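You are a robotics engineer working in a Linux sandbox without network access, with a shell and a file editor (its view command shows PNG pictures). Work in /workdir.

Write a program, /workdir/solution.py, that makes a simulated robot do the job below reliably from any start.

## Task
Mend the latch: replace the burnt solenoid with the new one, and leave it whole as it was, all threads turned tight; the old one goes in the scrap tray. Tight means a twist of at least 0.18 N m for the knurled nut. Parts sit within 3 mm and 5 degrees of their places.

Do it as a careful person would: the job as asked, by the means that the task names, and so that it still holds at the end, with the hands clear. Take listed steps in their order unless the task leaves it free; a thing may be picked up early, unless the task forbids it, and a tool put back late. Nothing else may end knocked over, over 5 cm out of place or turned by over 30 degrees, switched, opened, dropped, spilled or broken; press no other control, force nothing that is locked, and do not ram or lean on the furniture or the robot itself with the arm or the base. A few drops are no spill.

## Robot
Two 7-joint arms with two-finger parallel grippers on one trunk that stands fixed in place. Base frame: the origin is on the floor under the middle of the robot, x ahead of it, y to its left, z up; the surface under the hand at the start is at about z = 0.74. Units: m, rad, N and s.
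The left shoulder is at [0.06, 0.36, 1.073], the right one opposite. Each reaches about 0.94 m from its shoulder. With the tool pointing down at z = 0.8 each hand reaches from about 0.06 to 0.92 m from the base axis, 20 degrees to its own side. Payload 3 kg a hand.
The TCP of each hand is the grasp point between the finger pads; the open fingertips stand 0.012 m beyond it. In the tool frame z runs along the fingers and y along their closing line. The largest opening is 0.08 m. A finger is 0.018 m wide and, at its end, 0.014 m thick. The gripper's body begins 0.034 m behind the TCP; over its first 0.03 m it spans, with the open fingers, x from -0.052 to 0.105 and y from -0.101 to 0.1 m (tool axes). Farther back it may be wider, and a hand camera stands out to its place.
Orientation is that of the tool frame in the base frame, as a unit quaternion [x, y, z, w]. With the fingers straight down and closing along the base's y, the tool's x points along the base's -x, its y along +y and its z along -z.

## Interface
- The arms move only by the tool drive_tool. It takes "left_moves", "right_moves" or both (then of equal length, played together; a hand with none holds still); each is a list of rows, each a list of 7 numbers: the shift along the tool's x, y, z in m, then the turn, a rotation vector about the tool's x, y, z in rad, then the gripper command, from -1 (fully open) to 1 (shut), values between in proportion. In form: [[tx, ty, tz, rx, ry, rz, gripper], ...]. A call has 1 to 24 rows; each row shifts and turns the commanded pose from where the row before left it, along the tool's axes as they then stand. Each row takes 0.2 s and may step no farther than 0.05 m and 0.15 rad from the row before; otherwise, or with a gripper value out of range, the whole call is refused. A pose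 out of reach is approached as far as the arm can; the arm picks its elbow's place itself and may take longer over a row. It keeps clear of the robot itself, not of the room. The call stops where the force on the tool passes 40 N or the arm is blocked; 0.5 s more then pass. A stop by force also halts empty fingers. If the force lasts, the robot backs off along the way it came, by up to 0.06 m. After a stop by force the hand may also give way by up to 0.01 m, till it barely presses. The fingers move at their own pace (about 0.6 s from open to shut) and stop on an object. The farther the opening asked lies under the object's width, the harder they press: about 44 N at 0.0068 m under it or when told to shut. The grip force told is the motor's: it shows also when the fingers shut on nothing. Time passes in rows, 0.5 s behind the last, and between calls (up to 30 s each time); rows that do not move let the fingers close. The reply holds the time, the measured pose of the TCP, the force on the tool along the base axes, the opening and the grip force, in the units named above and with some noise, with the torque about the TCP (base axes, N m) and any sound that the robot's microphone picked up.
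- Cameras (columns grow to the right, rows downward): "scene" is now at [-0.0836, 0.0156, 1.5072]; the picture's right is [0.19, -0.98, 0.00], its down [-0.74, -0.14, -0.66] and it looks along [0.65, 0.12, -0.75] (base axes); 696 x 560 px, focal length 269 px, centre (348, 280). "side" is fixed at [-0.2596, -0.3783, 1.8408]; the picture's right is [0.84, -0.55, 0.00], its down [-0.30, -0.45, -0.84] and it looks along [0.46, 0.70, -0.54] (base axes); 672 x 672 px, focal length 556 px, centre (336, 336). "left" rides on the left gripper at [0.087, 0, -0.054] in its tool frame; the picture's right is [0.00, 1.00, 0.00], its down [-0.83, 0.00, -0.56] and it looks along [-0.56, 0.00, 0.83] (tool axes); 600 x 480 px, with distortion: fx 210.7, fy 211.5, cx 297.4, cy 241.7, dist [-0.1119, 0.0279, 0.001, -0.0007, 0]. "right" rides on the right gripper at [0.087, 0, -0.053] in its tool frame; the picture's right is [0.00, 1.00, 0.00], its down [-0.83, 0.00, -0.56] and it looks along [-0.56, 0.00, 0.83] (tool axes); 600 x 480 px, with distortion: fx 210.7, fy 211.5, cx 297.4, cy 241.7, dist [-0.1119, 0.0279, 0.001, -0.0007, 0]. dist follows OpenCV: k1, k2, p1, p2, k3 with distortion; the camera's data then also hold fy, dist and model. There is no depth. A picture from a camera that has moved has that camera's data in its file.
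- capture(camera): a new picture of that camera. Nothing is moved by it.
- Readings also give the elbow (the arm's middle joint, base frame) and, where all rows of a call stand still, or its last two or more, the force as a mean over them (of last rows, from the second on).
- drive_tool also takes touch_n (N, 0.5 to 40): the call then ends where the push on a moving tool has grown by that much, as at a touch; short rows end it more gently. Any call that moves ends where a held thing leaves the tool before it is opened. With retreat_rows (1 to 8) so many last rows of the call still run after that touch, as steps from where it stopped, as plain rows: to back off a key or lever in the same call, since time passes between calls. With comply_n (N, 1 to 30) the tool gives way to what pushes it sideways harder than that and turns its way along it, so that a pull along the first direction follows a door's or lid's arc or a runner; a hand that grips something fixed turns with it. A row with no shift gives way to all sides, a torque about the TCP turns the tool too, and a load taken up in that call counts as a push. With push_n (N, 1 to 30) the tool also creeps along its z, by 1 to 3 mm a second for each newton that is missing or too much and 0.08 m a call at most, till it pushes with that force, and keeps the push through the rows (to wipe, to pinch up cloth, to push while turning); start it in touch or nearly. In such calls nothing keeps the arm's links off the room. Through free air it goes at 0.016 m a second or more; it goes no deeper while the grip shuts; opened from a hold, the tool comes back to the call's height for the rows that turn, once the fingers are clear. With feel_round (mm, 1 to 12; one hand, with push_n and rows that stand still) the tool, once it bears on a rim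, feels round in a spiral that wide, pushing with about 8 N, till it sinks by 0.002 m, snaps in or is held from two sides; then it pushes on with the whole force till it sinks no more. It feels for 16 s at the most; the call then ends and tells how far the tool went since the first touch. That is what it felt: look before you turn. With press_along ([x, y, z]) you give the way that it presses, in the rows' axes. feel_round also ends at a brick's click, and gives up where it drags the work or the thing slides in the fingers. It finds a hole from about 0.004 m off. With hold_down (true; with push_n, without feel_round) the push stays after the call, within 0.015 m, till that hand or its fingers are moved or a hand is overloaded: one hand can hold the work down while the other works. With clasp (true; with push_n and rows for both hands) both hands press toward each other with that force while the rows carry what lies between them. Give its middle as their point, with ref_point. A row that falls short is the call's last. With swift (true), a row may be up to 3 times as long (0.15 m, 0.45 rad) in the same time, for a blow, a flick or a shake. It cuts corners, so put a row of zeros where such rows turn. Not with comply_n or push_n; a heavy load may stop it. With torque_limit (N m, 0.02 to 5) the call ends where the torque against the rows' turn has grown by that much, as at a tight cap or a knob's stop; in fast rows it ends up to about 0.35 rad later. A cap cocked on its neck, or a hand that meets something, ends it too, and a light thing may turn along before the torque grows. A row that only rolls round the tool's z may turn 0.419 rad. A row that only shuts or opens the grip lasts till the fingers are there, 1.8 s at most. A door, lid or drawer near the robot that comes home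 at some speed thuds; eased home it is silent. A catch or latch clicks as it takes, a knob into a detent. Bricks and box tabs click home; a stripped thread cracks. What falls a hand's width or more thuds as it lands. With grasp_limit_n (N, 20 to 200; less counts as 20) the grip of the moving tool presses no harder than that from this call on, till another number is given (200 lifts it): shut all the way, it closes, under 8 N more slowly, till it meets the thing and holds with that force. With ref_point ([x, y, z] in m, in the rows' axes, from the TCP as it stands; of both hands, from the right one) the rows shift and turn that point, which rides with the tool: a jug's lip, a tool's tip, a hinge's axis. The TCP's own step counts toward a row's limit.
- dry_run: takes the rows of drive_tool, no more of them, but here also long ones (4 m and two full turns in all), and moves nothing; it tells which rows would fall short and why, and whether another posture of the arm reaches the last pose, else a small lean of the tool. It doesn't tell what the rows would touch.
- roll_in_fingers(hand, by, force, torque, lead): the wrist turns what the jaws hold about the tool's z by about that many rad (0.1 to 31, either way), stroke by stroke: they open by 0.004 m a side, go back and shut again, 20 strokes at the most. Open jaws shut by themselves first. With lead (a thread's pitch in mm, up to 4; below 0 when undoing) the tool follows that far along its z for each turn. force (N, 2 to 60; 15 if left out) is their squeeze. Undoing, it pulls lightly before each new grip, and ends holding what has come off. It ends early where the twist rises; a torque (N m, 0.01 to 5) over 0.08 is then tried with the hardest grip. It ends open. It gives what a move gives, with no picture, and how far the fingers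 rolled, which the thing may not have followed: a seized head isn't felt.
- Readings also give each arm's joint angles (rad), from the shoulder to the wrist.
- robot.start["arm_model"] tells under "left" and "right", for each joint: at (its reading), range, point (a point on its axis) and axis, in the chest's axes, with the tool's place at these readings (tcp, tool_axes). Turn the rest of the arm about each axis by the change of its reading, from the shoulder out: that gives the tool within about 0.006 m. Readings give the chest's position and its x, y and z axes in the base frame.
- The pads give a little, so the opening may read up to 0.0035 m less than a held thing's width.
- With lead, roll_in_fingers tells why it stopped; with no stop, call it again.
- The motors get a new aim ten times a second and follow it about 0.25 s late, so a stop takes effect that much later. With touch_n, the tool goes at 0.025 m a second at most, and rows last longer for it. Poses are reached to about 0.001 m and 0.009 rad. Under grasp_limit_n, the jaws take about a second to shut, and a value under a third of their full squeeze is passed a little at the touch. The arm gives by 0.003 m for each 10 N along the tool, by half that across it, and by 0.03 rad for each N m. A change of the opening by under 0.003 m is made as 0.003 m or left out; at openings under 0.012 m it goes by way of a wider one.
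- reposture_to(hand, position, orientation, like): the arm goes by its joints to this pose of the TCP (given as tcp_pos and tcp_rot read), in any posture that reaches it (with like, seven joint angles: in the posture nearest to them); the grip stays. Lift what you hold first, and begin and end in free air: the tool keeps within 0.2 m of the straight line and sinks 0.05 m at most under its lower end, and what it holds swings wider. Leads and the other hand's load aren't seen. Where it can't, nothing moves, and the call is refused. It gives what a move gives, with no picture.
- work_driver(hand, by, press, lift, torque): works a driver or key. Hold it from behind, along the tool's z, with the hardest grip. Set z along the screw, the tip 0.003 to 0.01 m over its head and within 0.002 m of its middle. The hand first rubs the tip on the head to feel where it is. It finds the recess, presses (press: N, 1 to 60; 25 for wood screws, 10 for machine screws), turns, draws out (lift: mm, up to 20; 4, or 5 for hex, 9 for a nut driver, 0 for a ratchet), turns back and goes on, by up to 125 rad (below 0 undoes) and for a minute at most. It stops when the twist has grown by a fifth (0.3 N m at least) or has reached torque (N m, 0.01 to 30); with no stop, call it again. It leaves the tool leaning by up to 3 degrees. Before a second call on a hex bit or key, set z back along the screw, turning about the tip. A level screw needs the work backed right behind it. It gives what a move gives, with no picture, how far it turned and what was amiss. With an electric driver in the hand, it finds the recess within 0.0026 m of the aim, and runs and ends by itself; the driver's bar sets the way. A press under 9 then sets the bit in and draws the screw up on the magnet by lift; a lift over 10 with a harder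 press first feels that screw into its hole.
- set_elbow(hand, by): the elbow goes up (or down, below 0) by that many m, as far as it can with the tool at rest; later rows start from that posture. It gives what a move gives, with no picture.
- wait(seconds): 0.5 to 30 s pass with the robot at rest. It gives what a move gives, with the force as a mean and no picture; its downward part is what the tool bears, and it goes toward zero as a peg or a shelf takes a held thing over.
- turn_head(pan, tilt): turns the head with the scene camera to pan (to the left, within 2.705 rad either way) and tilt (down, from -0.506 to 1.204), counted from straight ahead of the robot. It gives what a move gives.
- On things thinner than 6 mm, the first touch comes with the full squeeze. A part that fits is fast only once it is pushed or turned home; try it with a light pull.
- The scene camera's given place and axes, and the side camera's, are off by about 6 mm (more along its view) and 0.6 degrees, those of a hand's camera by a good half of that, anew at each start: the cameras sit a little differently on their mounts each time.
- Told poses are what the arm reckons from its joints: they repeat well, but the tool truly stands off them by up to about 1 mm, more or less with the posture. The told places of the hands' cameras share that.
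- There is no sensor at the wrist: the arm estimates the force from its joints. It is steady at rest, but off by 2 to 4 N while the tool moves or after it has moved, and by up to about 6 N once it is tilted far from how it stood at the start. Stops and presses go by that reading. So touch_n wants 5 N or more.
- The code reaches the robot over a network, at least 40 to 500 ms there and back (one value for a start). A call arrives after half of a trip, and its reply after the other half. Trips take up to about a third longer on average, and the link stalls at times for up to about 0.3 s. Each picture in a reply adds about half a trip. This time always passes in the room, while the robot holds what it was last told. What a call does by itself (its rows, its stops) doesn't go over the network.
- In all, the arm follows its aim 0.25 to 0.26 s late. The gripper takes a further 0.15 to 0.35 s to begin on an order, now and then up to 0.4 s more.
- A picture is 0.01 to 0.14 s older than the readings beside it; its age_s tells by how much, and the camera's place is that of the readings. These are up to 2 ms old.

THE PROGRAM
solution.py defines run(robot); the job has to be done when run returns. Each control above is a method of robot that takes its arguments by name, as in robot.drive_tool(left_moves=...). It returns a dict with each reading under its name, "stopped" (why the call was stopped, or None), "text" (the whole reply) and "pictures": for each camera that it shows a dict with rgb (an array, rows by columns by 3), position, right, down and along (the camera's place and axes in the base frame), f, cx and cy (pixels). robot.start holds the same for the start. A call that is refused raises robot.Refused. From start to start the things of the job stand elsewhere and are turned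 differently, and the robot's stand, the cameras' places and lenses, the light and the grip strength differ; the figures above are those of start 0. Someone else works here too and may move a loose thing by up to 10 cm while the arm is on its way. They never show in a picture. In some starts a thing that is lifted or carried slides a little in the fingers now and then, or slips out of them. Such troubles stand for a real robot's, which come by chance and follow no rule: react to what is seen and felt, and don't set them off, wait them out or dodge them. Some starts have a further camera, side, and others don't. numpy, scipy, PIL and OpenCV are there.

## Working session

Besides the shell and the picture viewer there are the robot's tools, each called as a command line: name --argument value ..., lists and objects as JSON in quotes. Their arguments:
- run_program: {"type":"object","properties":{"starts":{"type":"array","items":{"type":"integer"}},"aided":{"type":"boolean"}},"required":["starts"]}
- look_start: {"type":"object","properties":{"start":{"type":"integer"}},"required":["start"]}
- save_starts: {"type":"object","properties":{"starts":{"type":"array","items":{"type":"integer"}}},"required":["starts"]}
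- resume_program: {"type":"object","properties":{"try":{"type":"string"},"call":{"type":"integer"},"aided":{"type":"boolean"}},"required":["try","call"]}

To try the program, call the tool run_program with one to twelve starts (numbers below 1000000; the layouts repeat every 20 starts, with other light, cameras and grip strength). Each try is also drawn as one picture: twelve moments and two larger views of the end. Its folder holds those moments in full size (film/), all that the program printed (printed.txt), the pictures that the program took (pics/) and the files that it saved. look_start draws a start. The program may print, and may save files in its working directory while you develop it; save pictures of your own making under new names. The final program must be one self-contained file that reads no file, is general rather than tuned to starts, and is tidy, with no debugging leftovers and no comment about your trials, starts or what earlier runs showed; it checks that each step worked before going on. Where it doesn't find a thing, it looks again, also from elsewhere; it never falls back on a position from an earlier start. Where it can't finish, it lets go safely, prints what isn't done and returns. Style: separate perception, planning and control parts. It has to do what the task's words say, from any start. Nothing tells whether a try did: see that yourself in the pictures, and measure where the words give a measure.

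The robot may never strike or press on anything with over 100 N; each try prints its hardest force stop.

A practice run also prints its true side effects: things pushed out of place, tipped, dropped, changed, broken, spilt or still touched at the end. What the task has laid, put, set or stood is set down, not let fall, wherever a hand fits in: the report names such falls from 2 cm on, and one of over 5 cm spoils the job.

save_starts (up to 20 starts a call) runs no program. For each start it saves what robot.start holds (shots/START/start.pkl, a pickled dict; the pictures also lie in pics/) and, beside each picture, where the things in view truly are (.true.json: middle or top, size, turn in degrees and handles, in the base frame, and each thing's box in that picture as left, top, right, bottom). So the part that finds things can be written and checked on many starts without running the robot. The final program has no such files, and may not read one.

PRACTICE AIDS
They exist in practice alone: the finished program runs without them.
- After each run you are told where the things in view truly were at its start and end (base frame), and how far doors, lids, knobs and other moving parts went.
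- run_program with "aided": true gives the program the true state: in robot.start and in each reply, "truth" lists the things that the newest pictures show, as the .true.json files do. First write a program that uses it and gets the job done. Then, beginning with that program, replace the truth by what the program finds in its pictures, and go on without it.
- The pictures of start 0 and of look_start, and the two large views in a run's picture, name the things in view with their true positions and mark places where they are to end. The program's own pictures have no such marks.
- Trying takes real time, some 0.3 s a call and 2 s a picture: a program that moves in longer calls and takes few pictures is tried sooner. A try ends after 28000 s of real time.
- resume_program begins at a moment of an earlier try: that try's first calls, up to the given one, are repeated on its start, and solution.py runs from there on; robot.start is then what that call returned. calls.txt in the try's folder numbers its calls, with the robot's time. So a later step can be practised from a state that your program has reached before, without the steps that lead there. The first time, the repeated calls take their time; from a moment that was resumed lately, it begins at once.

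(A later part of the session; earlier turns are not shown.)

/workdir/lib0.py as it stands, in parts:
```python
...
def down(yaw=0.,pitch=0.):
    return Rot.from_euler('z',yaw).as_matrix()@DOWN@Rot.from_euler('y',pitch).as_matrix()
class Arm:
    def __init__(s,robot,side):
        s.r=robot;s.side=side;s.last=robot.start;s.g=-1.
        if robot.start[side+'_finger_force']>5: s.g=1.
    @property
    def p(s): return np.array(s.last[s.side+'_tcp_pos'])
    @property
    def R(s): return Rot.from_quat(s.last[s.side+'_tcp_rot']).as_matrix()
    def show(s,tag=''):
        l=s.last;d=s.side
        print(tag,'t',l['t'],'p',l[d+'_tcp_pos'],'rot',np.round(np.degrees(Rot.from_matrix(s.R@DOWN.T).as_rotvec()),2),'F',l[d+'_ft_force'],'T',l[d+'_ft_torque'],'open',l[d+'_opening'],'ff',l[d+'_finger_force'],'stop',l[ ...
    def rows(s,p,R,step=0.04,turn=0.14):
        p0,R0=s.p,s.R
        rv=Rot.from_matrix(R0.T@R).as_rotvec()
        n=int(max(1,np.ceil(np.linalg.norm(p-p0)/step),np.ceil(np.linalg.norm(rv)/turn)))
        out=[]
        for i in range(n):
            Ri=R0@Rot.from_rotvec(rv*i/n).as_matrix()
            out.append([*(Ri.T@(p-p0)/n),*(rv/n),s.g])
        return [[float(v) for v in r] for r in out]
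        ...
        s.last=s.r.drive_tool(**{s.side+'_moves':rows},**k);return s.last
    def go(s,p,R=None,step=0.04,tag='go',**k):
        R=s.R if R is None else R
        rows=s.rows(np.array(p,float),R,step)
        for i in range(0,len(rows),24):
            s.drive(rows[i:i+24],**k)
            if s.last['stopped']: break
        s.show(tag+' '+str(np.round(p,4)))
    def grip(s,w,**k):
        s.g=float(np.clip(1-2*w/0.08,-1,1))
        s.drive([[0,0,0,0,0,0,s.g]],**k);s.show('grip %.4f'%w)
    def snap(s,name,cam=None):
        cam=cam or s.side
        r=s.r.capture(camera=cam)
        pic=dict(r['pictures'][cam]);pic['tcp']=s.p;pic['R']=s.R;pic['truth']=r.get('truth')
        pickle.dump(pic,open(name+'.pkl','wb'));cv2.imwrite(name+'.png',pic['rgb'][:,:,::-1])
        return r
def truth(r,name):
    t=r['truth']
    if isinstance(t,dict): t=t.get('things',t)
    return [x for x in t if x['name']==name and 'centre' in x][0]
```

run_program --starts '[3]' --aided true

```text
start 3: the program ran to its end; ended at 220 s after 26 calls; force stops 0; side effects: none; picture: runs/003_start3/film.png
truly, at the start (base frame, m): solenoid middle [0.387, -0.186, 0.752], turned 102.0 degrees; latch cover middle [0.398, 0.051, 0.769], turned -90.0 degrees; knurled nut middle [0.398, 0.051, 0.793], turned -90.0 degrees; scrap tray top [0.522, 0.1, 0.744], turned 23.0 degrees; scrap tray middle [0.522, 0.1, 0.752], turned 23.0 degrees; leaflet middle [0.804, 0.018, 0.873], turned -95.0 degrees; orange t-shirt middle [0.397, -0.456, 0.763], its own corners (two of the hem, then the upper outer ends) [[0.308, -0.476, 0.742], [0.378, -0.535, 0.755], [0.452, -0.544, 0.751], [0.362, -0.355, 0.741]], the middle of its top edge [0.504, -0.489, 0.754], 24%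 lying open
truly, at the end (base frame, m): solenoid middle [0.387, -0.186, 0.752], turned 102.0 degrees; latch cover middle [0.398, 0.051, 0.769], turned -90.0 degrees; knurled nut middle [0.398, 0.051, 0.799], turned -90.0 degrees; scrap tray top [0.522, 0.1, 0.744], turned 23.0 degrees; scrap tray middle [0.522, 0.1, 0.752], turned 23.0 degrees; leaflet middle [0.804, 0.018, 0.873], turned -95.0 degrees
0.0] open 0.045 ff 0.0 stop None pics []
roll t 47.2 p [0.3986, 0.0511, 0.8008] rot [  0.18   0.   178.51] F [0.3, 1.0, 0.6] T [0.05, 0.11, -0.16] open 0.0387 ff 0.0 stop None pics []
{'left_mean force': [-0.76, -0.78, 0.4], 'right_mean force': [0.22, 0.92, 0.66], 'fingers rolled': -6.283, 'strokes': 4}
{'name': 'knurled nut', 'centre': [0.398, 0.051, 0.794], 'size': [0.026, 0.026, 0.016], 'yaw': -91.0, 'tilt': 0, 'foot_top_z': [0.786, 0.802]}
roll t 81.7 p [0.3986, 0.0511, 0.8016] rot [  0.71  -0.71 178.74] F [-0.2, -0.5, 1.1] T [0.11, 0.07, -0.16] open 0.0387 ff 0.0 stop None pics []
{'left_mean force': [-1.1, -0.46, 0.89], 'right_mean force': [-0.17, -0.46, 0.96], 'fingers rolled': -6.283, 'strokes': 4}
{'name': 'knurled nut', 'centre': [0.398, 0.051, 0.795], 'size': [0.026, 0.026, 0.016], 'yaw': -90.0, 'tilt': 0, 'foot_top_z': [0.787, 0.803]}
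roll t 116.0 p [0.398, 0.0511, 0.8023] rot [  0.89  -0.18 178.51] F [-1.1, -0.2, -1.1] T [0.02, -0.02, -0.14] open 0.0387 ff 0.0 stop None pics []
{'left_mean force': [-1.31, -1.04, 0.75], 'right_mean force': [-0.96, -0.18, -1.18], 'fingers rolled': -6.283, 'strokes': 4}
{'name': 'knurled nut', 'centre': [0.398, 0.051, 0.796], 'size': [0.026, 0.026, 0.016], 'yaw': -91.0, 'tilt': 0, 'foot_top_z': [0.788, 0.804]}
roll t 150.7 p [0.3977, 0.0507, 0.8038] rot [  0.89   0.18 178.16] F [0.9, 0.1, -0.8] T [0.1, 0.15, -0.12] open 0.0387 ff 0.0 stop None pics []
{'left_mean force': [-1.23, -1.51, 0.25], 'right_mean force': [0.8, 0.04, -0.86], 'fingers rolled': -6.283, 'strokes': 4}
{'name': 'knurled nut', 'centre': [0.398, 0.051, 0.797], 'size': [0.026, 0.026, 0.016], 'yaw': -91.0, 'tilt': 0, 'foot_top_z': [0.789, 0.805]}
roll t 185.1 p [0.398, 0.051, 0.8045] rot [  0.71   1.07 178.16] F [0.5, 0.2, -1.3] T [0.0, 0.05, -0.03] open 0.0387 ff 0.2 stop None pics []
{'left_mean force': [-0.68, -1.04, 0.41], 'right_mean force': [0.54, 0.34, -1.23], 'fingers rolled': -6.283, 'strokes': 4}
{'name': 'knurled nut', 'centre': [0.398, 0.051, 0.798], 'size': [0.026, 0.026, 0.016], 'yaw': -90.0, 'tilt': 0, 'foot_top_z': [0.79, 0.806]}
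roll t 219.5 p [0.3983, 0.051, 0.8055] rot [  1.25   1.6  178.16] F [0.0, 0.4, -0.6] T [0.01, 0.07, -0.01] open 0.0391 ff 0.1 stop None pics []
{'left_mean force': [-1.09, -0.97, 0.27], 'right_mean force': [0.04, 0.36, -0.59], 'fingers rolled': -6.283, 'strokes': 4}
{'name': 'knurled nut', 'centre': [0.398, 0.051, 0.799], 'size': [0.026, 0.026, 0.016], 'yaw': -90.0, 'tilt': 0, 'foot_top_z': [0.791, 0.807]}
```

```bash
cd /workdir/runs/003_start3; cut -c1-300 printed.txt | head -9; cat calls.txt | tail -14 | tr '\n' ';'; python3 - <<'E'
import cv2,numpy as np
import glob
f=lambda n:cv2.imread(n+'.png')
g=lambda n:cv2.resize(f(n)[::-1,::-1][60:420,60:540],None,fx=2,fy=2,interpolation=cv2.INTER_CUBIC)
cv2.imwrite('/workdir/tmp/a.png',np.vstack([np.hstack([g('leaf1'),g('leaf2')]),np.hstack([g('leaf3'),g('nut6')])]))
E
```

```text
go [0.45 0.42 1.1 ] t 1.8 p [0.4498, 0.4204, 1.1004] rot [-0.23 -0.11 -0.11] F [-1.0, -0.6, 0.4] T [-0.03, -0.17, 0.12] open 0.08 ff 0.1 stop None pics []
go [ 0.684 -0.082  1.   ] t 3.4 p [0.6838, -0.0817, 1.0004] rot [ -0.23 -17.14  -0.12] F [0.3, 0.2, -0.3] T [-0.02, 0.07, -0.23] open 0.08 ff 0.0 stop None pics []
go [0.714 0.018 0.97 ] t 4.7 p [0.7139, 0.0178, 0.97] rot [  0.   -11.71   0.11] F [0.4, -1.3, 0.3] T [0.18, -0.02, -0.07] open 0.08 ff 0.1 stop None pics []
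go [0.714 0.148 0.97 ] t 6.2 p [0.7134, 0.1471, 0.971] rot [  0.11 -11.25   0.11] F [1.1, -0.2, 0.6] T [0.11, 0.14, -0.1] open 0.08 ff 0.0 stop None pics []
go [ 0.714 -0.112  0.97 ] t 8.3 p [0.7134, -0.1112, 0.9686] rot [  0.34 -11.36   0.23] F [1.7, 1.3, -0.3] T [-0.01, 0.31, -0.03] open 0.08 ff 0.3 stop None pics []
go [0.398 0.051 0.893] t 11.0 p [0.3997, 0.052, 0.8925] rot [-0.11 -0.23 -0.46] F [-0.2, -0.3, 0.4] T [0.16, 0.09, 0.0] open 0.08 ff 0.0 stop None pics []
grip 0.0450 t 12.1 p [0.3994, 0.0524, 0.8926] rot [ 0.   -0.11 -0.34] F [-0.4, -1.0, 0.2] T [0.2, 0.08, -0.01] open 0.045 ff 0.2 stop None pics []
go [0.398 0.051 0.81 ] t 13.3 p [0.398, 0.0511, 0.8102] rot [-0.11  0.    0.11] F [-0.2, 0.7, 0.3] T [0.04, -0.04, -0.03] open 0.045 ff 0.1 stop None pics []
go [0.398  0.051  0.7995] t 14.1 p [0.3982, 0.0507, 0.7996] rot [0.   0.   0.11] F [0.4, 0.7, 0.4] T [0.11, 0.16, 0.0] open 0.045 ff 0.0 stop None pics []
13 14.1 s drive_tool;14 14.1 s capture;15 47.2 s roll_in_fingers;16 47.3 s capture;17 81.7 s roll_in_fingers;18 81.7 s capture;19 116.0 s roll_in_fingers;20 116.1 s capture;21 150.7 s roll_in_fingers;22 150.7 s capture;23 185.1 s roll_in_fingers;24 185.1 s capture;25 219.5 s roll_in_fingers;26 219.6 s capture;
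```

View /workdir/tmp/a.png

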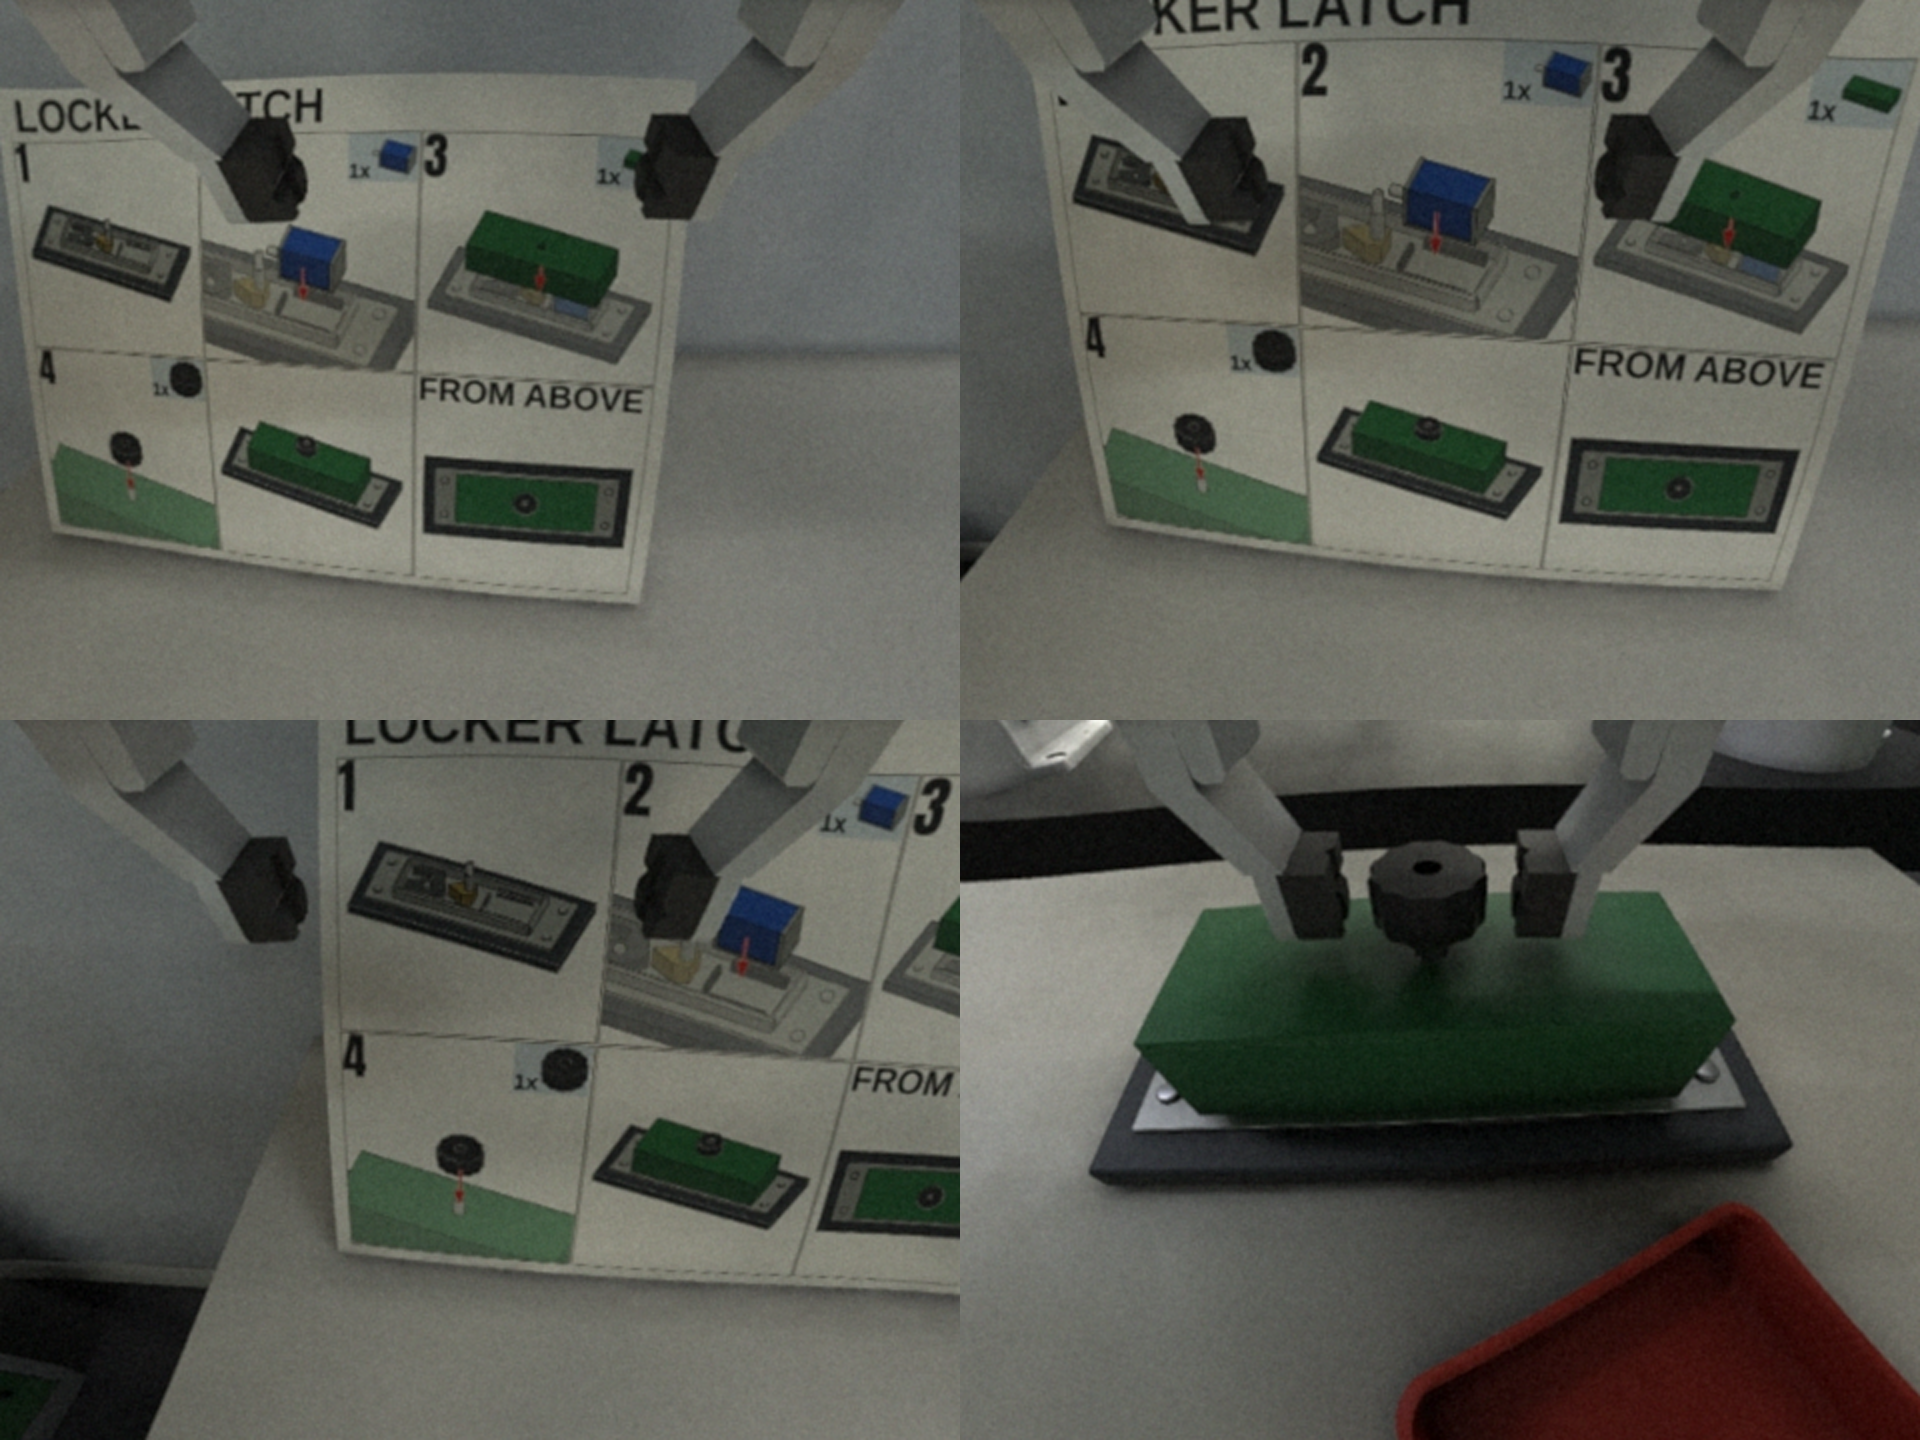

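```bash
cd /workdir; cat > body.py <<'E'
def extra(robot,l): print({k:v for k,v in l.items() if k not in robot.start and k not in('truth','pictures')})
def run(robot):
    R=Arm(robot,'right');L=Arm(robot,'left')
    print(robot.start['text'])
    for i in range(6):
        R.last=robot.roll_in_fingers(hand='right',by=-6.28,force=30,lead=-1.0)
        R.show('roll');extra(robot,R.last)
        r=R.snap('nut%d'%(i+1));print(truth(r,'knurled nut'))
        if R.last['right_finger_force']>3 and R.last['right_opening']<0.027: break
    print(R.last['text'])
E
cat lib0.py body.py > solution.py
```

```text
(no output)
```

resume_program --try "runs/003_start3" --call 25 --aided true

```text
start 3: the program ran to its end; ended at 239 s after 2 calls; force stops 0; side effects: latch nut is still touched; picture: runs/004_start3/film.png
truly, at the start (base frame, m): solenoid middle [0.387, -0.186, 0.752], turned 102.0 degrees; latch cover middle [0.398, 0.051, 0.769], turned -90.0 degrees; knurled nut middle [0.398, 0.051, 0.793], turned -90.0 degrees; scrap tray top [0.522, 0.1, 0.744], turned 23.0 degrees; scrap tray middle [0.522, 0.1, 0.752], turned 23.0 degrees; leaflet middle [0.804, 0.018, 0.873], turned -95.0 degrees; orange t-shirt middle [0.397, -0.456, 0.763], its own corners (two of the hem, then the upper outer ends) [[0.308, -0.476, 0.742], [0.378, -0.535, 0.755], [0.452, -0.544, 0.751], [0.362, -0.355, 0.741]], the middle of its top edge [0.504, -0.489, 0.754], 24% lying open
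truly, at the end (base frame, m): solenoid middle [0.387, -0.186, 0.752], turned 102.0 degrees; latch cover middle [0.398, 0.051, 0.769], turned -90.0 degrees; knurled nut middle [0.398, 0.052, 0.805], turned -171.0 degrees; scrap tray top [0.522, 0.1, 0.744], turned 23.0 degrees; scrap tray middle [0.522, 0.1, 0.752], turned 23.0 degrees; leaflet middle [0.804, 0.018, 0.873], turned -95.0 degrees
t: 219.5
left_tcp_pos: [0.4499, 0.4197, 1.1]
left_tcp_rot: [0.0, 1.0, 0.0, 0.0]
left_ft_force: [-1.1, -1.1, 0.3]
left_mean force: [-1.09, -0.97, 0.27]
left_ft_torque: [-0.04, -0.22, 0.2]
left_opening: 0.08
left_finger_force: 0.1
left_joint angles: [0.002, -0.499, -0.138, 2.491, -0.072, 1.147, -0.091]
left_elbow: [-0.0201, 0.3719, 1.3899]
right_tcp_pos: [0.3983, 0.051, 0.8055]
right_tcp_rot: [1.0, -0.016, -0.007, 0.009]
right_ft_force: [0.0, 0.4, -0.6]
right_mean force: [0.04, 0.36, -0.59]
right_ft_torque: [0.01, 0.07, -0.01]
right_opening: 0.0391
right_finger_force: 0.0
right_joint angles: [0.133, 0.583, 0.702, 2.217, -0.689, 0.595, -1.756]
right_elbow: [0.2781, -0.2771, 1.3019]
chest position: [0.0001, -0.0001, 1.0729]
chest axes: [[1.0, 0.0, 0.0], [0.0, 1.0, 0.0], [0.0, 0.0, 1.0]]
head pan, tilt: [0.145, 0.878]
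fingers rolled: -6.283
strokes: 4
roll t 238.9 p [0.3988, 0.0516, 0.8114] rot [ -1.5   -0.12 -81.81] F [0.4, 0.5, -1.7] T [0.02, 0.02, -0.06] open 0.0248 ff 29.9 stop it has come off its thread and is still held pics []
{}
{'name': 'knurled nut', 'centre': [0.398, 0.052, 0.805], 'size': [0.026, 0.026, 0.016], 'yaw': -171.0, 'tilt': 2, 'foot_top_z': [0.796, 0.813]}
t: 238.9
left_tcp_pos: [0.4499, 0.4197, 1.1001]
left_tcp_rot: [0.0, 1.0, 0.0, 0.0]
left_ft_force: [-1.3, -1.1, 0.6]
left_ft_torque: [-0.09, -0.35, 0.27]
left_opening: 0.08
left_finger_force: 0.0
left_joint angles: [0.002, -0.499, -0.138, 2.491, -0.072, 1.147, -0.091]
left_elbow: [-0.0201, 0.3719, 1.3899]
right_tcp_pos: [0.3988, 0.0516, 0.8114]
right_tcp_rot: [0.655, 0.756, -0.012, 0.001]
right_ft_force: [0.4, 0.5, -1.7]
right_ft_torque: [0.02, 0.02, -0.06]
right_opening: 0.0248
right_finger_force: 29.9
right_joint angles: [-0.119, 0.75, 0.967, 2.183, -0.962, 0.761, -3.341]
right_elbow: [0.3158, -0.3219, 1.272]
chest position: [0.0001, -0.0001, 1.0729]
chest axes: [[1.0, 0.0, 0.0], [0.0, 1.0, 0.0], [0.0, 0.0, 1.0]]
head pan, tilt: [0.145, 0.878]
fingers rolled: -4.887
strokes: 3
stopped: it has come off its thread and is still held
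```

```bash
cd /workdir; cat > body.py <<'E'
def extra(robot,l): print({k:v for k,v in l.items() if k not in robot.start and k not in('truth','pictures')})
def run(robot):
    R=Arm(robot,'right');L=Arm(robot,'left')
    c=np.array([0.398,0.051,0])
    R.go(R.p+[0,0,0.03]);R.snap('held')
    R.go([0.52,-0.06,0.84],down(-1.57))
    R.go([0.52,-0.06,0.765],down(-1.57))
    R.go([0.52,-0.06,0.745],down(-1.57),touch_n=6)
    R.grip(0.045);r=R.snap('nutdown');print(truth(r,'knurled nut'))
    R.go([0.52,-0.06,0.85],down(-1.57))
    R.grip(0.08)
    R.go(c+[0.04,0,0.82],down(0));R.snap('stud1')
    R.go(c+[0,0,0.82],down(1.571));R.snap('stud2')
    R.go(c+[0,0,0.777],down(1.571));R.snap('cov0')
    R.grip(0,grasp_limit_n=30);R.grip(0);R.snap('cov1')
    R.go(c+[0,0,0.787],down(1.571),step=0.003);R.snap('cov2')
    R.go(c+[0,0,0.85],down(1.571),step=0.01);r=R.snap('cov3');print(r['truth'])
    R.go([0.62,-0.15,0.85],down(1.571))
    R.go([0.62,-0.15,0.775],down(1.571))
    R.go([0.62,-0.15,0.755],down(1.571),touch_n=6)
    R.grip(0.08);r=R.snap('cov4');print(r['truth'])
    R.go([0.62,-0.15,0.85],down(1.571))
    R.go(c+[0.05,0,0.82],down(0));r=R.snap('in1');print(r['truth'])
    R.go(c+[0.05,-0.04,0.80],down(0));r=R.snap('in2')
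    R.go(c+[0.0,-0.04,0.80],down(0));r=R.snap('in3')
    R.go(c+[0.0,-0.02,0.80],down(1.571));r=R.snap('in4')
    R.go(c+[0.0,0.02,0.81],down(1.571));r=R.snap('in5')
    R.go(c+[0.0,-0.04,0.82],down(0))
    R.go(c+[0.0,-0.06,0.80],down(-1.571));r=R.snap('in6')
E
cat lib0.py body.py > solution.py
```

```text
(no output)
```

resume_program --try "runs/004_start3" --call 26 --aided true

```text
start 3: the program ran to its end; ended at 271 s after 43 calls; force stops 0; side effects: none; picture: runs/005_start3/film.png
truly, at the start (base frame, m): solenoid middle [0.387, -0.186, 0.752], turned 102.0 degrees; latch cover middle [0.398, 0.051, 0.769], turned -90.0 degrees; knurled nut middle [0.398, 0.051, 0.793], turned -90.0 degrees; scrap tray top [0.522, 0.1, 0.744], turned 23.0 degrees; scrap tray middle [0.522, 0.1, 0.752], turned 23.0 degrees; leaflet middle [0.804, 0.018, 0.873], turned -95.0 degrees; orange t-shirt middle [0.397, -0.456, 0.763], its own corners (two of the hem, then the upper outer ends) [[0.308, -0.476, 0.742], [0.378, -0.535, 0.755], [0.452, -0.544, 0.751], [0.362, -0.355, 0.741]], the middle of its top edge [0.504, -0.489, 0.754], 24% lying open
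truly, at the end (base frame, m): solenoid middle [0.387, -0.186, 0.752], turned 102.0 degrees; latch cover middle [0.398, 0.051, 0.769], turned -90.0 degrees; knurled nut middle [0.519, -0.06, 0.748], turned -178.0 degrees; scrap tray top [0.522, 0.1, 0.744], turned 23.0 degrees; scrap tray middle [0.522, 0.1, 0.752], turned 23.0 degrees; leaflet middle [0.804, 0.018, 0.873], turned -95.0 degrees
 -0.355, 0.741]], 'lies_open': 0.24, 'neck': [0.504, -0.489, 0.754]}]
go [ 0.62 -0.15  0.85] t 264.6 p [0.5006, -0.0332, 0.8429] rot [  0.     0.12 -68.24] F [0.8, 0.8, 0.7] T [0.02, 0.12, 0.01] open 0.08 ff 0.0 stop None pics []
go [0.448 0.051 0.82 ] t 265.4 p [0.5006, -0.0332, 0.8429] rot [  0.     0.12 -68.24] F [0.8, 0.8, 0.5] T [0.03, 0.12, 0.01] open 0.08 ff 0.1 stop None pics []
[{'name': 'solenoid', 'centre': [0.387, -0.186, 0.752], 'size': [0.052, 0.024, 0.024], 'yaw': 102.0, 'tilt': 0, 'foot_top_z': [0.74, 0.764]}, {'name': 'latch cover', 'centre': [0.398, 0.051, 0.769], 'size': [0.136, 0.052, 0.032], 'yaw': -90.0, 'tilt': 0, 'foot_top_z': [0.753, 0.785]}, {'name': 'knurled nut', 'centre': [0.519, -0.06, 0.748], 'size': [0.026, 0.026, 0.016], 'yaw': -178.0, 'tilt': 0, 'foot_top_z': [0.74, 0.756]}, {'name': 'scrap tray', 'top': [0.522, 0.1, 0.744], 'size': [0.104, 0.079], 'yaw': 23.0}, {'name': 'scrap tray', 'centre': [0.522, 0.1, 0.752], 'size': [0.11, 0.085, 0.025], 'yaw': 23.0, 'tilt': 0, 'foot_top_z': [0.74, 0.765]}, {'name': 'leaflet', 'centre': [0.804, 0.018, 0.873], 'size': [0.42, 0.193, 0.265], 'yaw': -95.0, 'tilt': 0, 'foot_top_z': [0.74, 1.005]}, {'name': 'orange t-shirt', 'centre': [0.397, -0.456, 0.763], 'corners': [[0.299, -0.533, 0.754], [0.453, -0.555, 0.763], [0.502, -0.463, 0.742], [0.356, -0.343, 0.745]], 'top_z': 0.799, 'own_corners': [[0.308, -0.476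, 0.742], [0.378, -0.535, 0.755], [0.452, -0.544, 0.751], [0.362, -0.355, 0.741]], 'lies_open': 0.24, 'neck': [0.504, -0.489, 0.754]}]
go [0.448 0.011 0.8  ] t 266.3 p [0.5006, -0.0332, 0.8429] rot [  0.     0.12 -68.24] F [0.6, 1.1, 0.6] T [0.0, 0.11, 0.01] open 0.08 ff 0.0 stop None pics []
go [0.398 0.011 0.8  ] t 267.2 p [0.5006, -0.0332, 0.8429] rot [  0.     0.12 -68.24] F [0.9, 0.8, 0.7] T [0.02, 0.13, 0.01] open 0.08 ff 0.1 stop None pics []
go [0.398 0.031 0.8  ] t 268.0 p [0.5006, -0.0332, 0.8429] rot [  0.     0.12 -68.24] F [0.5, 0.9, 0.7] T [0.01, 0.1, 0.01] open 0.08 ff 0.2 stop None pics []
go [0.398 0.071 0.81 ] t 268.9 p [0.5006, -0.0332, 0.8429] rot [  0.     0.12 -68.24] F [0.9, 0.8, 0.6] T [0.03, 0.13, 0.01] open 0.08 ff 0.0 stop None pics []
go [0.398 0.011 0.82 ] t 269.8 p [0.5006, -0.0332, 0.8429] rot [  0.     0.12 -68.24] F [0.9, 0.9, 0.7] T [0.02, 0.13, 0.01] open 0.08 ff 0.1 stop None pics []
go [ 0.398 -0.009  0.8  ] t 271.0 p [0.3976, -0.0089, 0.7997] rot [  0.51  -0.25 -90.4 ] F [0.4, -1.6, -0.9] T [0.22, 0.09, -0.05] open 0.08 ff 0.0 stop None pics []
```

```bash
cd /workdir/runs/005_start3; grep -v '^\[' printed.txt | cut -c1-200 | head -24; head -30 calls.txt | tail -8
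```

```text
go [0.3987 0.0516 0.8412] t 240.2 p [0.3985, 0.0505, 0.8411] rot [ -1.5   -0.12 -81.81] F [-0.4, 0.3, -1.5] T [0.09, 0.07, -0.06] open 0.0248 ff 37.5 stop None pics []
go [ 0.52 -0.06  0.84] t 242.0 p [0.5208, -0.059, 0.8404] rot [ -0.13  -0.13 -89.68] F [-0.3, -0.6, 0.0] T [0.05, 0.02, -0.03] open 0.0248 ff 38.0 stop None pics []
go [ 0.52  -0.06   0.765] t 242.9 p [0.5192, -0.0594, 0.7656] rot [  0.13   0.13 -90.16] F [-0.3, 0.2, 0.3] T [0.12, 0.01, -0.06] open 0.0248 ff 37.1 stop None pics []
go [ 0.52  -0.06   0.745] t 244.3 p [0.5192, -0.0595, 0.7549] rot [  0.13   0.25 -90.16] F [-0.5, -0.1, 1.2] T [0.12, 0.06, 0.04] open 0.0248 ff 37.9 stop stopped in row 1 (right hand): the force on t
grip 0.0450 t 245.7 p [0.5197, -0.0598, 0.7548] rot [  0.     0.25 -89.68] F [0.2, 0.9, -0.6] T [0.03, -0.05, -0.01] open 0.045 ff 0.2 stop None pics []
{'name': 'knurled nut', 'centre': [0.519, -0.06, 0.748], 'size': [0.026, 0.026, 0.016], 'yaw': -178.0, 'tilt': 0, 'foot_top_z': [0.74, 0.756]}
go [ 0.52 -0.06  0.85] t 247.0 p [0.5197, -0.0601, 0.8494] rot [  0.25  -0.25 -90.08] F [1.5, 0.2, -1.3] T [0.14, 0.18, -0.08] open 0.045 ff 0.0 stop None pics []
grip 0.0800 t 248.1 p [0.5196, -0.0598, 0.8495] rot [  0.25  -0.25 -90.  ] F [1.6, 0.4, -0.8] T [0.16, 0.21, -0.09] open 0.0797 ff 0.0 stop None pics []
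go [0.438 0.051 0.82 ] t 250.4 p [0.4996, -0.0334, 0.8429] rot [  0.     0.12 -68.24] F [1.2, 0.9, -0.1] T [0.06, 0.14, -0.02] open 0.0797 ff 0.0 stop None pics []
go [0.398 0.051 0.82 ] t 251.2 p [0.4996, -0.0333, 0.8429] rot [  0.     0.12 -68.24] F [1.1, 0.6, 0.1] T [0.09, 0.14, -0.02] open 0.0797 ff 0.1 stop None pics []
go [0.398 0.051 0.777] t 252.2 p [0.4996, -0.0333, 0.8429] rot [  0.     0.12 -68.24] F [1.2, 0.9, 0.1] T [0.05, 0.14, -0.02] open 0.0797 ff 0.1 stop None pics []
grip 0.0000 t 255.8 p [0.5007, -0.0332, 0.8429] rot [  0.     0.12 -68.24] F [0.6, 0.9, 0.8] T [0.01, 0.11, 0.01] open 0.0 ff 0.2 stop None pics []
grip 0.0000 t 256.7 p [0.5006, -0.0332, 0.8429] rot [  0.     0.12 -68.24] F [0.7, 1.0, 0.5] T [0.0, 0.12, 0.01] open 0.0 ff 0.1 stop None pics []
go [0.398 0.051 0.787] t 259.1 p [0.5006, -0.0332, 0.8429] rot [  0.     0.12 -68.24] F [0.5, 0.9, 0.7] T [0.02, 0.09, 0.01] open 0.0 ff 0.1 stop None pics []
go [0.398 0.051 0.85 ] t 260.0 p [0.5006, -0.0332, 0.8429] rot [  0.     0.12 -68.24] F [0.8, 1.0, 0.9] T [0.0, 0.12, 0.01] open 0.0 ff 0.1 stop None pics []
go [ 0.62 -0.15  0.85] t 260.8 p [0.5006, -0.0332, 0.8429] rot [  0.     0.12 -68.24] F [0.9, 0.7, 0.6] T [0.04, 0.14, 0.01] open 0.0 ff 0.1 stop None pics []
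go [ 0.62  -0.15   0.775] t 261.6 p [0.5006, -0.0332, 0.8429] rot [  0.     0.12 -68.24] F [0.7, 0.7, 0.6] T [0.03, 0.12, 0.02] open 0.0 ff 0.0 stop None pics []
go [ 0.62  -0.15   0.755] t 262.4 p [0.5006, -0.0332, 0.8429] rot [  0.     0.12 -68.24] F [0.6, 0.9, 0.8] T [0.01, 0.1, 0.01] open 0.0 ff 0.1 stop None pics []
grip 0.0800 t 263.7 p [0.5006, -0.0332, 0.8429] rot [  0.     0.12 -68.24] F [1.0, 0.7, 0.8] T [0.04, 0.14, 0.01] open 0.08 ff 0.1 stop None pics []
go [ 0.62 -0.15  0.85] t 264.6 p [0.5006, -0.0332, 0.8429] rot [  0.     0.12 -68.24] F [0.8, 0.8, 0.7] T [0.02, 0.12, 0.01] open 0.08 ff 0.0 stop None pics []
go [0.448 0.051 0.82 ] t 265.4 p [0.5006, -0.0332, 0.8429] rot [  0.     0.12 -68.24] F [0.8, 0.8, 0.5] T [0.03, 0.12, 0.01] open 0.08 ff 0.1 stop None pics []
go [0.448 0.011 0.8  ] t 266.3 p [0.5006, -0.0332, 0.8429] rot [  0.     0.12 -68.24] F [0.6, 1.1, 0.6] T [0.0, 0.11, 0.01] open 0.08 ff 0.0 stop None pics []
go [0.398 0.011 0.8  ] t 267.2 p [0.5006, -0.0332, 0.8429] rot [  0.     0.12 -68.24] F [0.9, 0.8, 0.7] T [0.02, 0.13, 0.01] open 0.08 ff 0.1 stop None pics []
go [0.398 0.031 0.8  ] t 268.0 p [0.5006, -0.0332, 0.8429] rot [  0.     0.12 -68.24] F [0.5, 0.9, 0.7] T [0.01, 0.1, 0.01] open 0.08 ff 0.2 stop None pics []
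23 185.1 s roll_in_fingers
24 185.1 s capture
25 219.5 s roll_in_fingers
26 238.9 s roll_in_fingers
27 240.2 s drive_tool
28 240.3 s capture
29 242.0 s drive_tool
30 242.9 s drive_tool
```

```bash
cd /workdir; python3 - <<'E'
s=open('lib0.py').read()
s=s.replace("""        n=int(max(1""","""        if yaw is not None:
            y0=s.yaw; T0=Rot.from_euler('z',-y0).as_matrix()@R0; T1=Rot.from_euler('z',-yaw).as_matrix()@R
            tv=Rot.from_matrix(T0.T@T1).as_rotvec()
            n=int(max(1,np.ceil(np.linalg.norm(p-p0)/step),np.ceil((abs(yaw-y0)+np.linalg.norm(tv))/turn)))
            Rs=[Rot.from_euler('z',y0+(yaw-y0)*i/n).as_matrix()@T0@Rot.from_rotvec(tv*i/n).as_matrix() for i in range(n+1)]
            return [[float(v) for v in [*(Rs[i].T@(p-p0)/n),*Rot.from_matrix(Rs[i].T@Rs[i+1]).as_rotvec(),s.g]] for i in range(n)]
        n=int(max(1""",1)
s=s.replace("def rows(s,p,R,step=0.04,turn=0.14):","""@property
    def yaw(s):
        R=s.R;y=np.arctan2(-R[0,1],R[1,1]);q7=s.last[s.side+'_joint angles'][6];sg=1 if s.side=='left' else -1
        g=np.arctan2(s.p[1]-sg*0.36,s.p[0]-0.06)+sg*q7
        return y+2*np.pi*np.round((g-y)/(2*np.pi))
    def rows(s,p,R,step=0.04,turn=0.14,yaw=None):""")
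s=s.replace("""        R=s.R if R is None else R
        rows=s.rows(np.array(p,float),R,step)""","""        R=s.R if R is None else R
        yaw=None
        if np.isscalar(R): yaw=np.radians(R);R=down(yaw,pitch)
        rows=s.rows(np.array(p,float),R,step,yaw=yaw)""").replace("tag='go',**k","tag='go',pitch=0,**k")
s+="""
def brief(r):
    print('  truth',[(t['name'],t.get('centre'),t.get('size'),t.get('yaw'),t.get('tilt')) for t in r['truth'] if 'centre' in t and t['name'] not in ('leaflet','orange t-shirt','scrap tray')])
def extra(robot,l): print({k:v for k,v in l.items() if k not in robot.start and k not in('truth','pictures')})
"""
open('lib0.py','w').write(s)
E
cat > body.py <<'E'
def run(robot):
    R=Arm(robot,'right');L=Arm(robot,'left')
    c=np.array([0.398,0.051,0])
    R.go(c+[0.04,0,0.82],0);R.snap('stud1')
    R.go(c+[0,0,0.82],90);R.snap('stud2')
    R.go(c+[0,0,0.777],90);R.snap('cov0')
    R.grip(0,grasp_limit_n=30);R.snap('cov1')
    R.go(c+[0,0,0.787],90,step=0.003);R.snap('cov2')
    R.go(c+[0,0,0.85],90,step=0.01);r=R.snap('cov3');brief(r)
    R.go([0.62,-0.15,0.85],90)
    R.go([0.62,-0.15,0.775],90)
    R.go([0.62,-0.15,0.755],90,touch_n=6)
    R.grip(0.08);r=R.snap('cov4');brief(r)
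    R.go([0.62,-0.15,0.85],90)
    R.go(c+[0.05,0,0.82],0);r=R.snap('in1');brief(r)
    R.go(c+[0.05,-0.04,0.81],0);r=R.snap('in2')
    R.go(c+[0.0,-0.04,0.81],0);r=R.snap('in3')
    R.go(c+[0.0,-0.02,0.81],90);r=R.snap('in4')
    R.go(c+[0.0,0.03,0.81],90);r=R.snap('in5')
    R.go(c+[-0.03,-0.04,0.81],180);r=R.snap('in6')
E
cat lib0.py body.py > solution.py; sed -n 30,38p runs/005_start3/calls.txt
```

```text
30 242.9 s drive_tool
31 244.3 s drive_tool
32 245.7 s drive_tool
33 245.8 s capture
34 247.0 s drive_tool
35 248.1 s drive_tool
36 250.4 s drive_tool
37 250.4 s capture
38 251.2 s drive_tool
```

resume_program --try "runs/005_start3" --call 35 --aided true

```text
start 3: the program ran to its end; ended at 286 s after 31 calls; force stops 0; side effects: none; picture: runs/006_start3/film.png
truly, at the start (base frame, m): solenoid middle [0.387, -0.186, 0.752], turned 102.0 degrees; latch cover middle [0.398, 0.051, 0.769], turned -90.0 degrees; knurled nut middle [0.398, 0.051, 0.793], turned -90.0 degrees; scrap tray top [0.522, 0.1, 0.744], turned 23.0 degrees; scrap tray middle [0.522, 0.1, 0.752], turned 23.0 degrees; leaflet middle [0.804, 0.018, 0.873], turned -95.0 degrees; orange t-shirt middle [0.397, -0.456, 0.763], its own corners (two of the hem, then the upper outer ends) [[0.308, -0.476, 0.742], [0.378, -0.535, 0.755], [0.452, -0.544, 0.751], [0.362, -0.355, 0.741]], the middle of its top edge [0.504, -0.489, 0.754], 24% lying open
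truly, at the end (base frame, m): solenoid middle [0.387, -0.186, 0.752], turned 102.0 degrees; latch cover middle [0.62, -0.15, 0.756], turned -90.0 degrees; burnt solenoid middle [0.398, 0.019, 0.765], turned -90.0 degrees; scrap tray top [0.522, 0.1, 0.744], turned 23.0 degrees; scrap tray middle [0.522, 0.1, 0.752], turned 23.0 degrees; leaflet middle [0.804, 0.018, 0.873], turned -95.0 degrees
93, -0.1492, 0.8501] rot [ 0.13 -0.51 89.68] F [0.2, 0.5, -1.1] T [0.01, 0.21, 0.04] open 0.0518 ff 30.0 stop None pics []
go [ 0.62  -0.15   0.775] t 269.2 p [0.6207, -0.1507, 0.7761] rot [ 0.   -0.51 90.16] F [-0.9, 1.1, -0.9] T [-0.01, -0.12, -0.07] open 0.0518 ff 30.1 stop None pics []
go [ 0.62  -0.15   0.755] t 270.6 p [0.6202, -0.1495, 0.7644] rot [ 0.    0.25 90.16] F [-0.1, -0.5, 1.0] T [0.2, -0.01, -0.07] open 0.0518 ff 30.3 stop stopped in row 1 (right hand): the force on the tool changed by as much as was asked; the commanded pose now lies on the row's line, as far along as the tool got pics []
grip 0.0800 t 271.9 p [0.6205, -0.1505, 0.7644] rot [ 0.    0.25 90.16] F [-0.2, -0.1, -0.1] T [0.03, 0.0, -0.05] open 0.0797 ff 0.1 stop None pics []
  truth [('solenoid', [0.387, -0.186, 0.752], [0.052, 0.024, 0.024], 102.0, 0), ('latch cover', [0.62, -0.15, 0.756], [0.136, 0.052, 0.032], -90.0, 0), ('knurled nut', [0.519, -0.06, 0.748], [0.026, 0.026, 0.016], -178.0, 0), ('burnt solenoid', [0.398, 0.019, 0.765], [0.052, 0.024, 0.024], -90.0, 0)]
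go [ 0.62 -0.15  0.85] t 273.6 p [0.619, -0.1494, 0.8496] rot [ 0.    0.25 90.16] F [0.0, 0.2, -0.7] T [0.15, 0.05, -0.06] open 0.0797 ff 0.0 stop None pics []
go [0.448 0.051 0.82 ] t 276.5 p [0.4491, 0.0507, 0.8195] rot [ 0.23 -0.23 -0.46] F [-0.4, -0.9, -1.5] T [0.22, -0.02, -0.07] open 0.0797 ff 0.1 stop None pics []
  truth [('solenoid', [0.387, -0.186, 0.752], [0.052, 0.024, 0.024], 102.0, 0), ('latch cover', [0.62, -0.15, 0.756], [0.136, 0.052, 0.032], -90.0, 0), ('knurled nut', [0.519, -0.06, 0.748], [0.026, 0.026, 0.016], -178.0, 0), ('burnt solenoid', [0.398, 0.019, 0.765], [0.052, 0.024, 0.024], -90.0, 0)]
go [0.448 0.011 0.81 ] t 277.6 p [0.4481, 0.0113, 0.8111] rot [ 0.11 -0.11  0.34] F [0.5, 0.9, -0.7] T [0.05, 0.2, -0.08] open 0.0797 ff 0.1 stop None pics []
go [0.398 0.011 0.81 ] t 278.7 p [0.3977, 0.0107, 0.8096] rot [ 0.   -0.23  0.34] F [0.3, 0.2, -1.8] T [0.13, 0.14, -0.08] open 0.0797 ff 0.1 stop None pics []
go [0.398 0.031 0.81 ] t 281.8 p [0.3983, 0.0308, 0.8095] rot [ 0.13  0.51 89.68] F [-0.1, -0.5, -2.1] T [0.05, 0.06, -0.12] open 0.0797 ff 0.1 stop None pics []
go [0.398 0.081 0.81 ] t 282.9 p [0.3985, 0.0818, 0.8099] rot [-0.25  0.13 89.84] F [0.4, 0.5, -0.5] T [0.08, -0.02, -0.06] open 0.0797 ff 0.0 stop None pics []
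go [0.368 0.011 0.81 ] t 286.0 p [0.3679, 0.0109, 0.8103] rot [   0.36    0.54 -180.  ] F [1.3, 1.2, -1.1] T [-0.05, 0.2, -0.07] open 0.0797 ff 0.0 stop None pics []
```

```bash
cd /workdir; cat > mont.py <<'E'
import sys,cv2,numpy as np
# usage: mont.py dir cols scale x0,y0,x1,y1 gain names...
d,cols,sc,box,gam=sys.argv[1],int(sys.argv[2]),float(sys.argv[3]),[int(v) for v in sys.argv[4].split(',')],float(sys.argv[5])
ims=[]
for n in sys.argv[6:]:
    im=cv2.imread(f'{d}/{n}.png')[box[1]:box[3],box[0]:box[2]]
    im=(255*(im/255.)**gam).astype(np.uint8)
    im=cv2.resize(im,None,fx=sc,fy=sc,interpolation=cv2.INTER_CUBIC);cv2.putText(im,n[-24:],(4,16),0,0.5,(0,255,255),1);ims.append(im)
while len(ims)%cols: ims.append(ims[0]*0)
cv2.imwrite('/workdir/tmp/a.png',np.vstack([np.hstack(ims[i:i+cols]) for i in range(0,len(ims),cols)]))
E
python3 mont.py runs/006_start3 3 1.4 70,40,530,380 0.7 in1 in2 in3 in4 in5 in6 stud1 stud2 cov3; cut -c1-190 runs/006_start3/printed.txt | head -8
```

```text
go [0.438 0.051 0.82 ] t 256.1 p [0.4383, 0.0522, 0.8196] rot [-0.11  0.34 -0.23] F [0.0, 0.3, -0.9] T [0.07, 0.07, -0.03] open 0.0797 ff 0.0 stop None pics []
go [0.398 0.051 0.82 ] t 259.4 p [0.3987, 0.0506, 0.8192] rot [-0.38 -0.13 90.16] F [0.4, 0.9, -0.1] T [0.16, 0.17, -0.06] open 0.0797 ff 0.1 stop None pics []
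go [0.398 0.051 0.777] t 260.5 p [0.3978, 0.051, 0.7769] rot [ 0.38 -0.13 90.16] F [0.6, -0.2, 0.0] T [0.24, 0.14, -0.01] open 0.0797 ff 0.0 stop None pics []
grip 0.0000 t 262.4 p [0.3977, 0.0507, 0.777] rot [ 0.38 -0.13 90.  ] F [2.7, 0.5, 0.2] T [0.14, 0.07, -0.02] open 0.0518 ff 31.3 stop None pics []
go [0.398 0.051 0.787] t 263.9 p [0.3974, 0.0506, 0.7872] rot [-0.13  0.25 90.  ] F [1.4, 0.5, -2.5] T [-0.03, 0.14, -0.18] open 0.0518 ff 30.0 stop None pics []
go [0.398 0.051 0.85 ] t 266.0 p [0.3982, 0.0511, 0.8498] rot [-0.13  0.38 90.  ] F [0.4, 0.2, -1.6] T [0.16, 0.09, -0.03] open 0.0518 ff 30.6 stop None pics []
  truth [('solenoid', [0.387, -0.186, 0.752], [0.052, 0.024, 0.024], 102.0, 0), ('latch cover', [0.398, 0.051, 0.842], [0.136, 0.052, 0.032], -90.0, 0), ('knurled nut', [0.519, -0.06, 0.748]
go [ 0.62 -0.15  0.85] t 268.3 p [0.6193, -0.1492, 0.8501] rot [ 0.13 -0.51 89.68] F [0.2, 0.5, -1.1] T [0.01, 0.21, 0.04] open 0.0518 ff 30.0 stop None pics []
```

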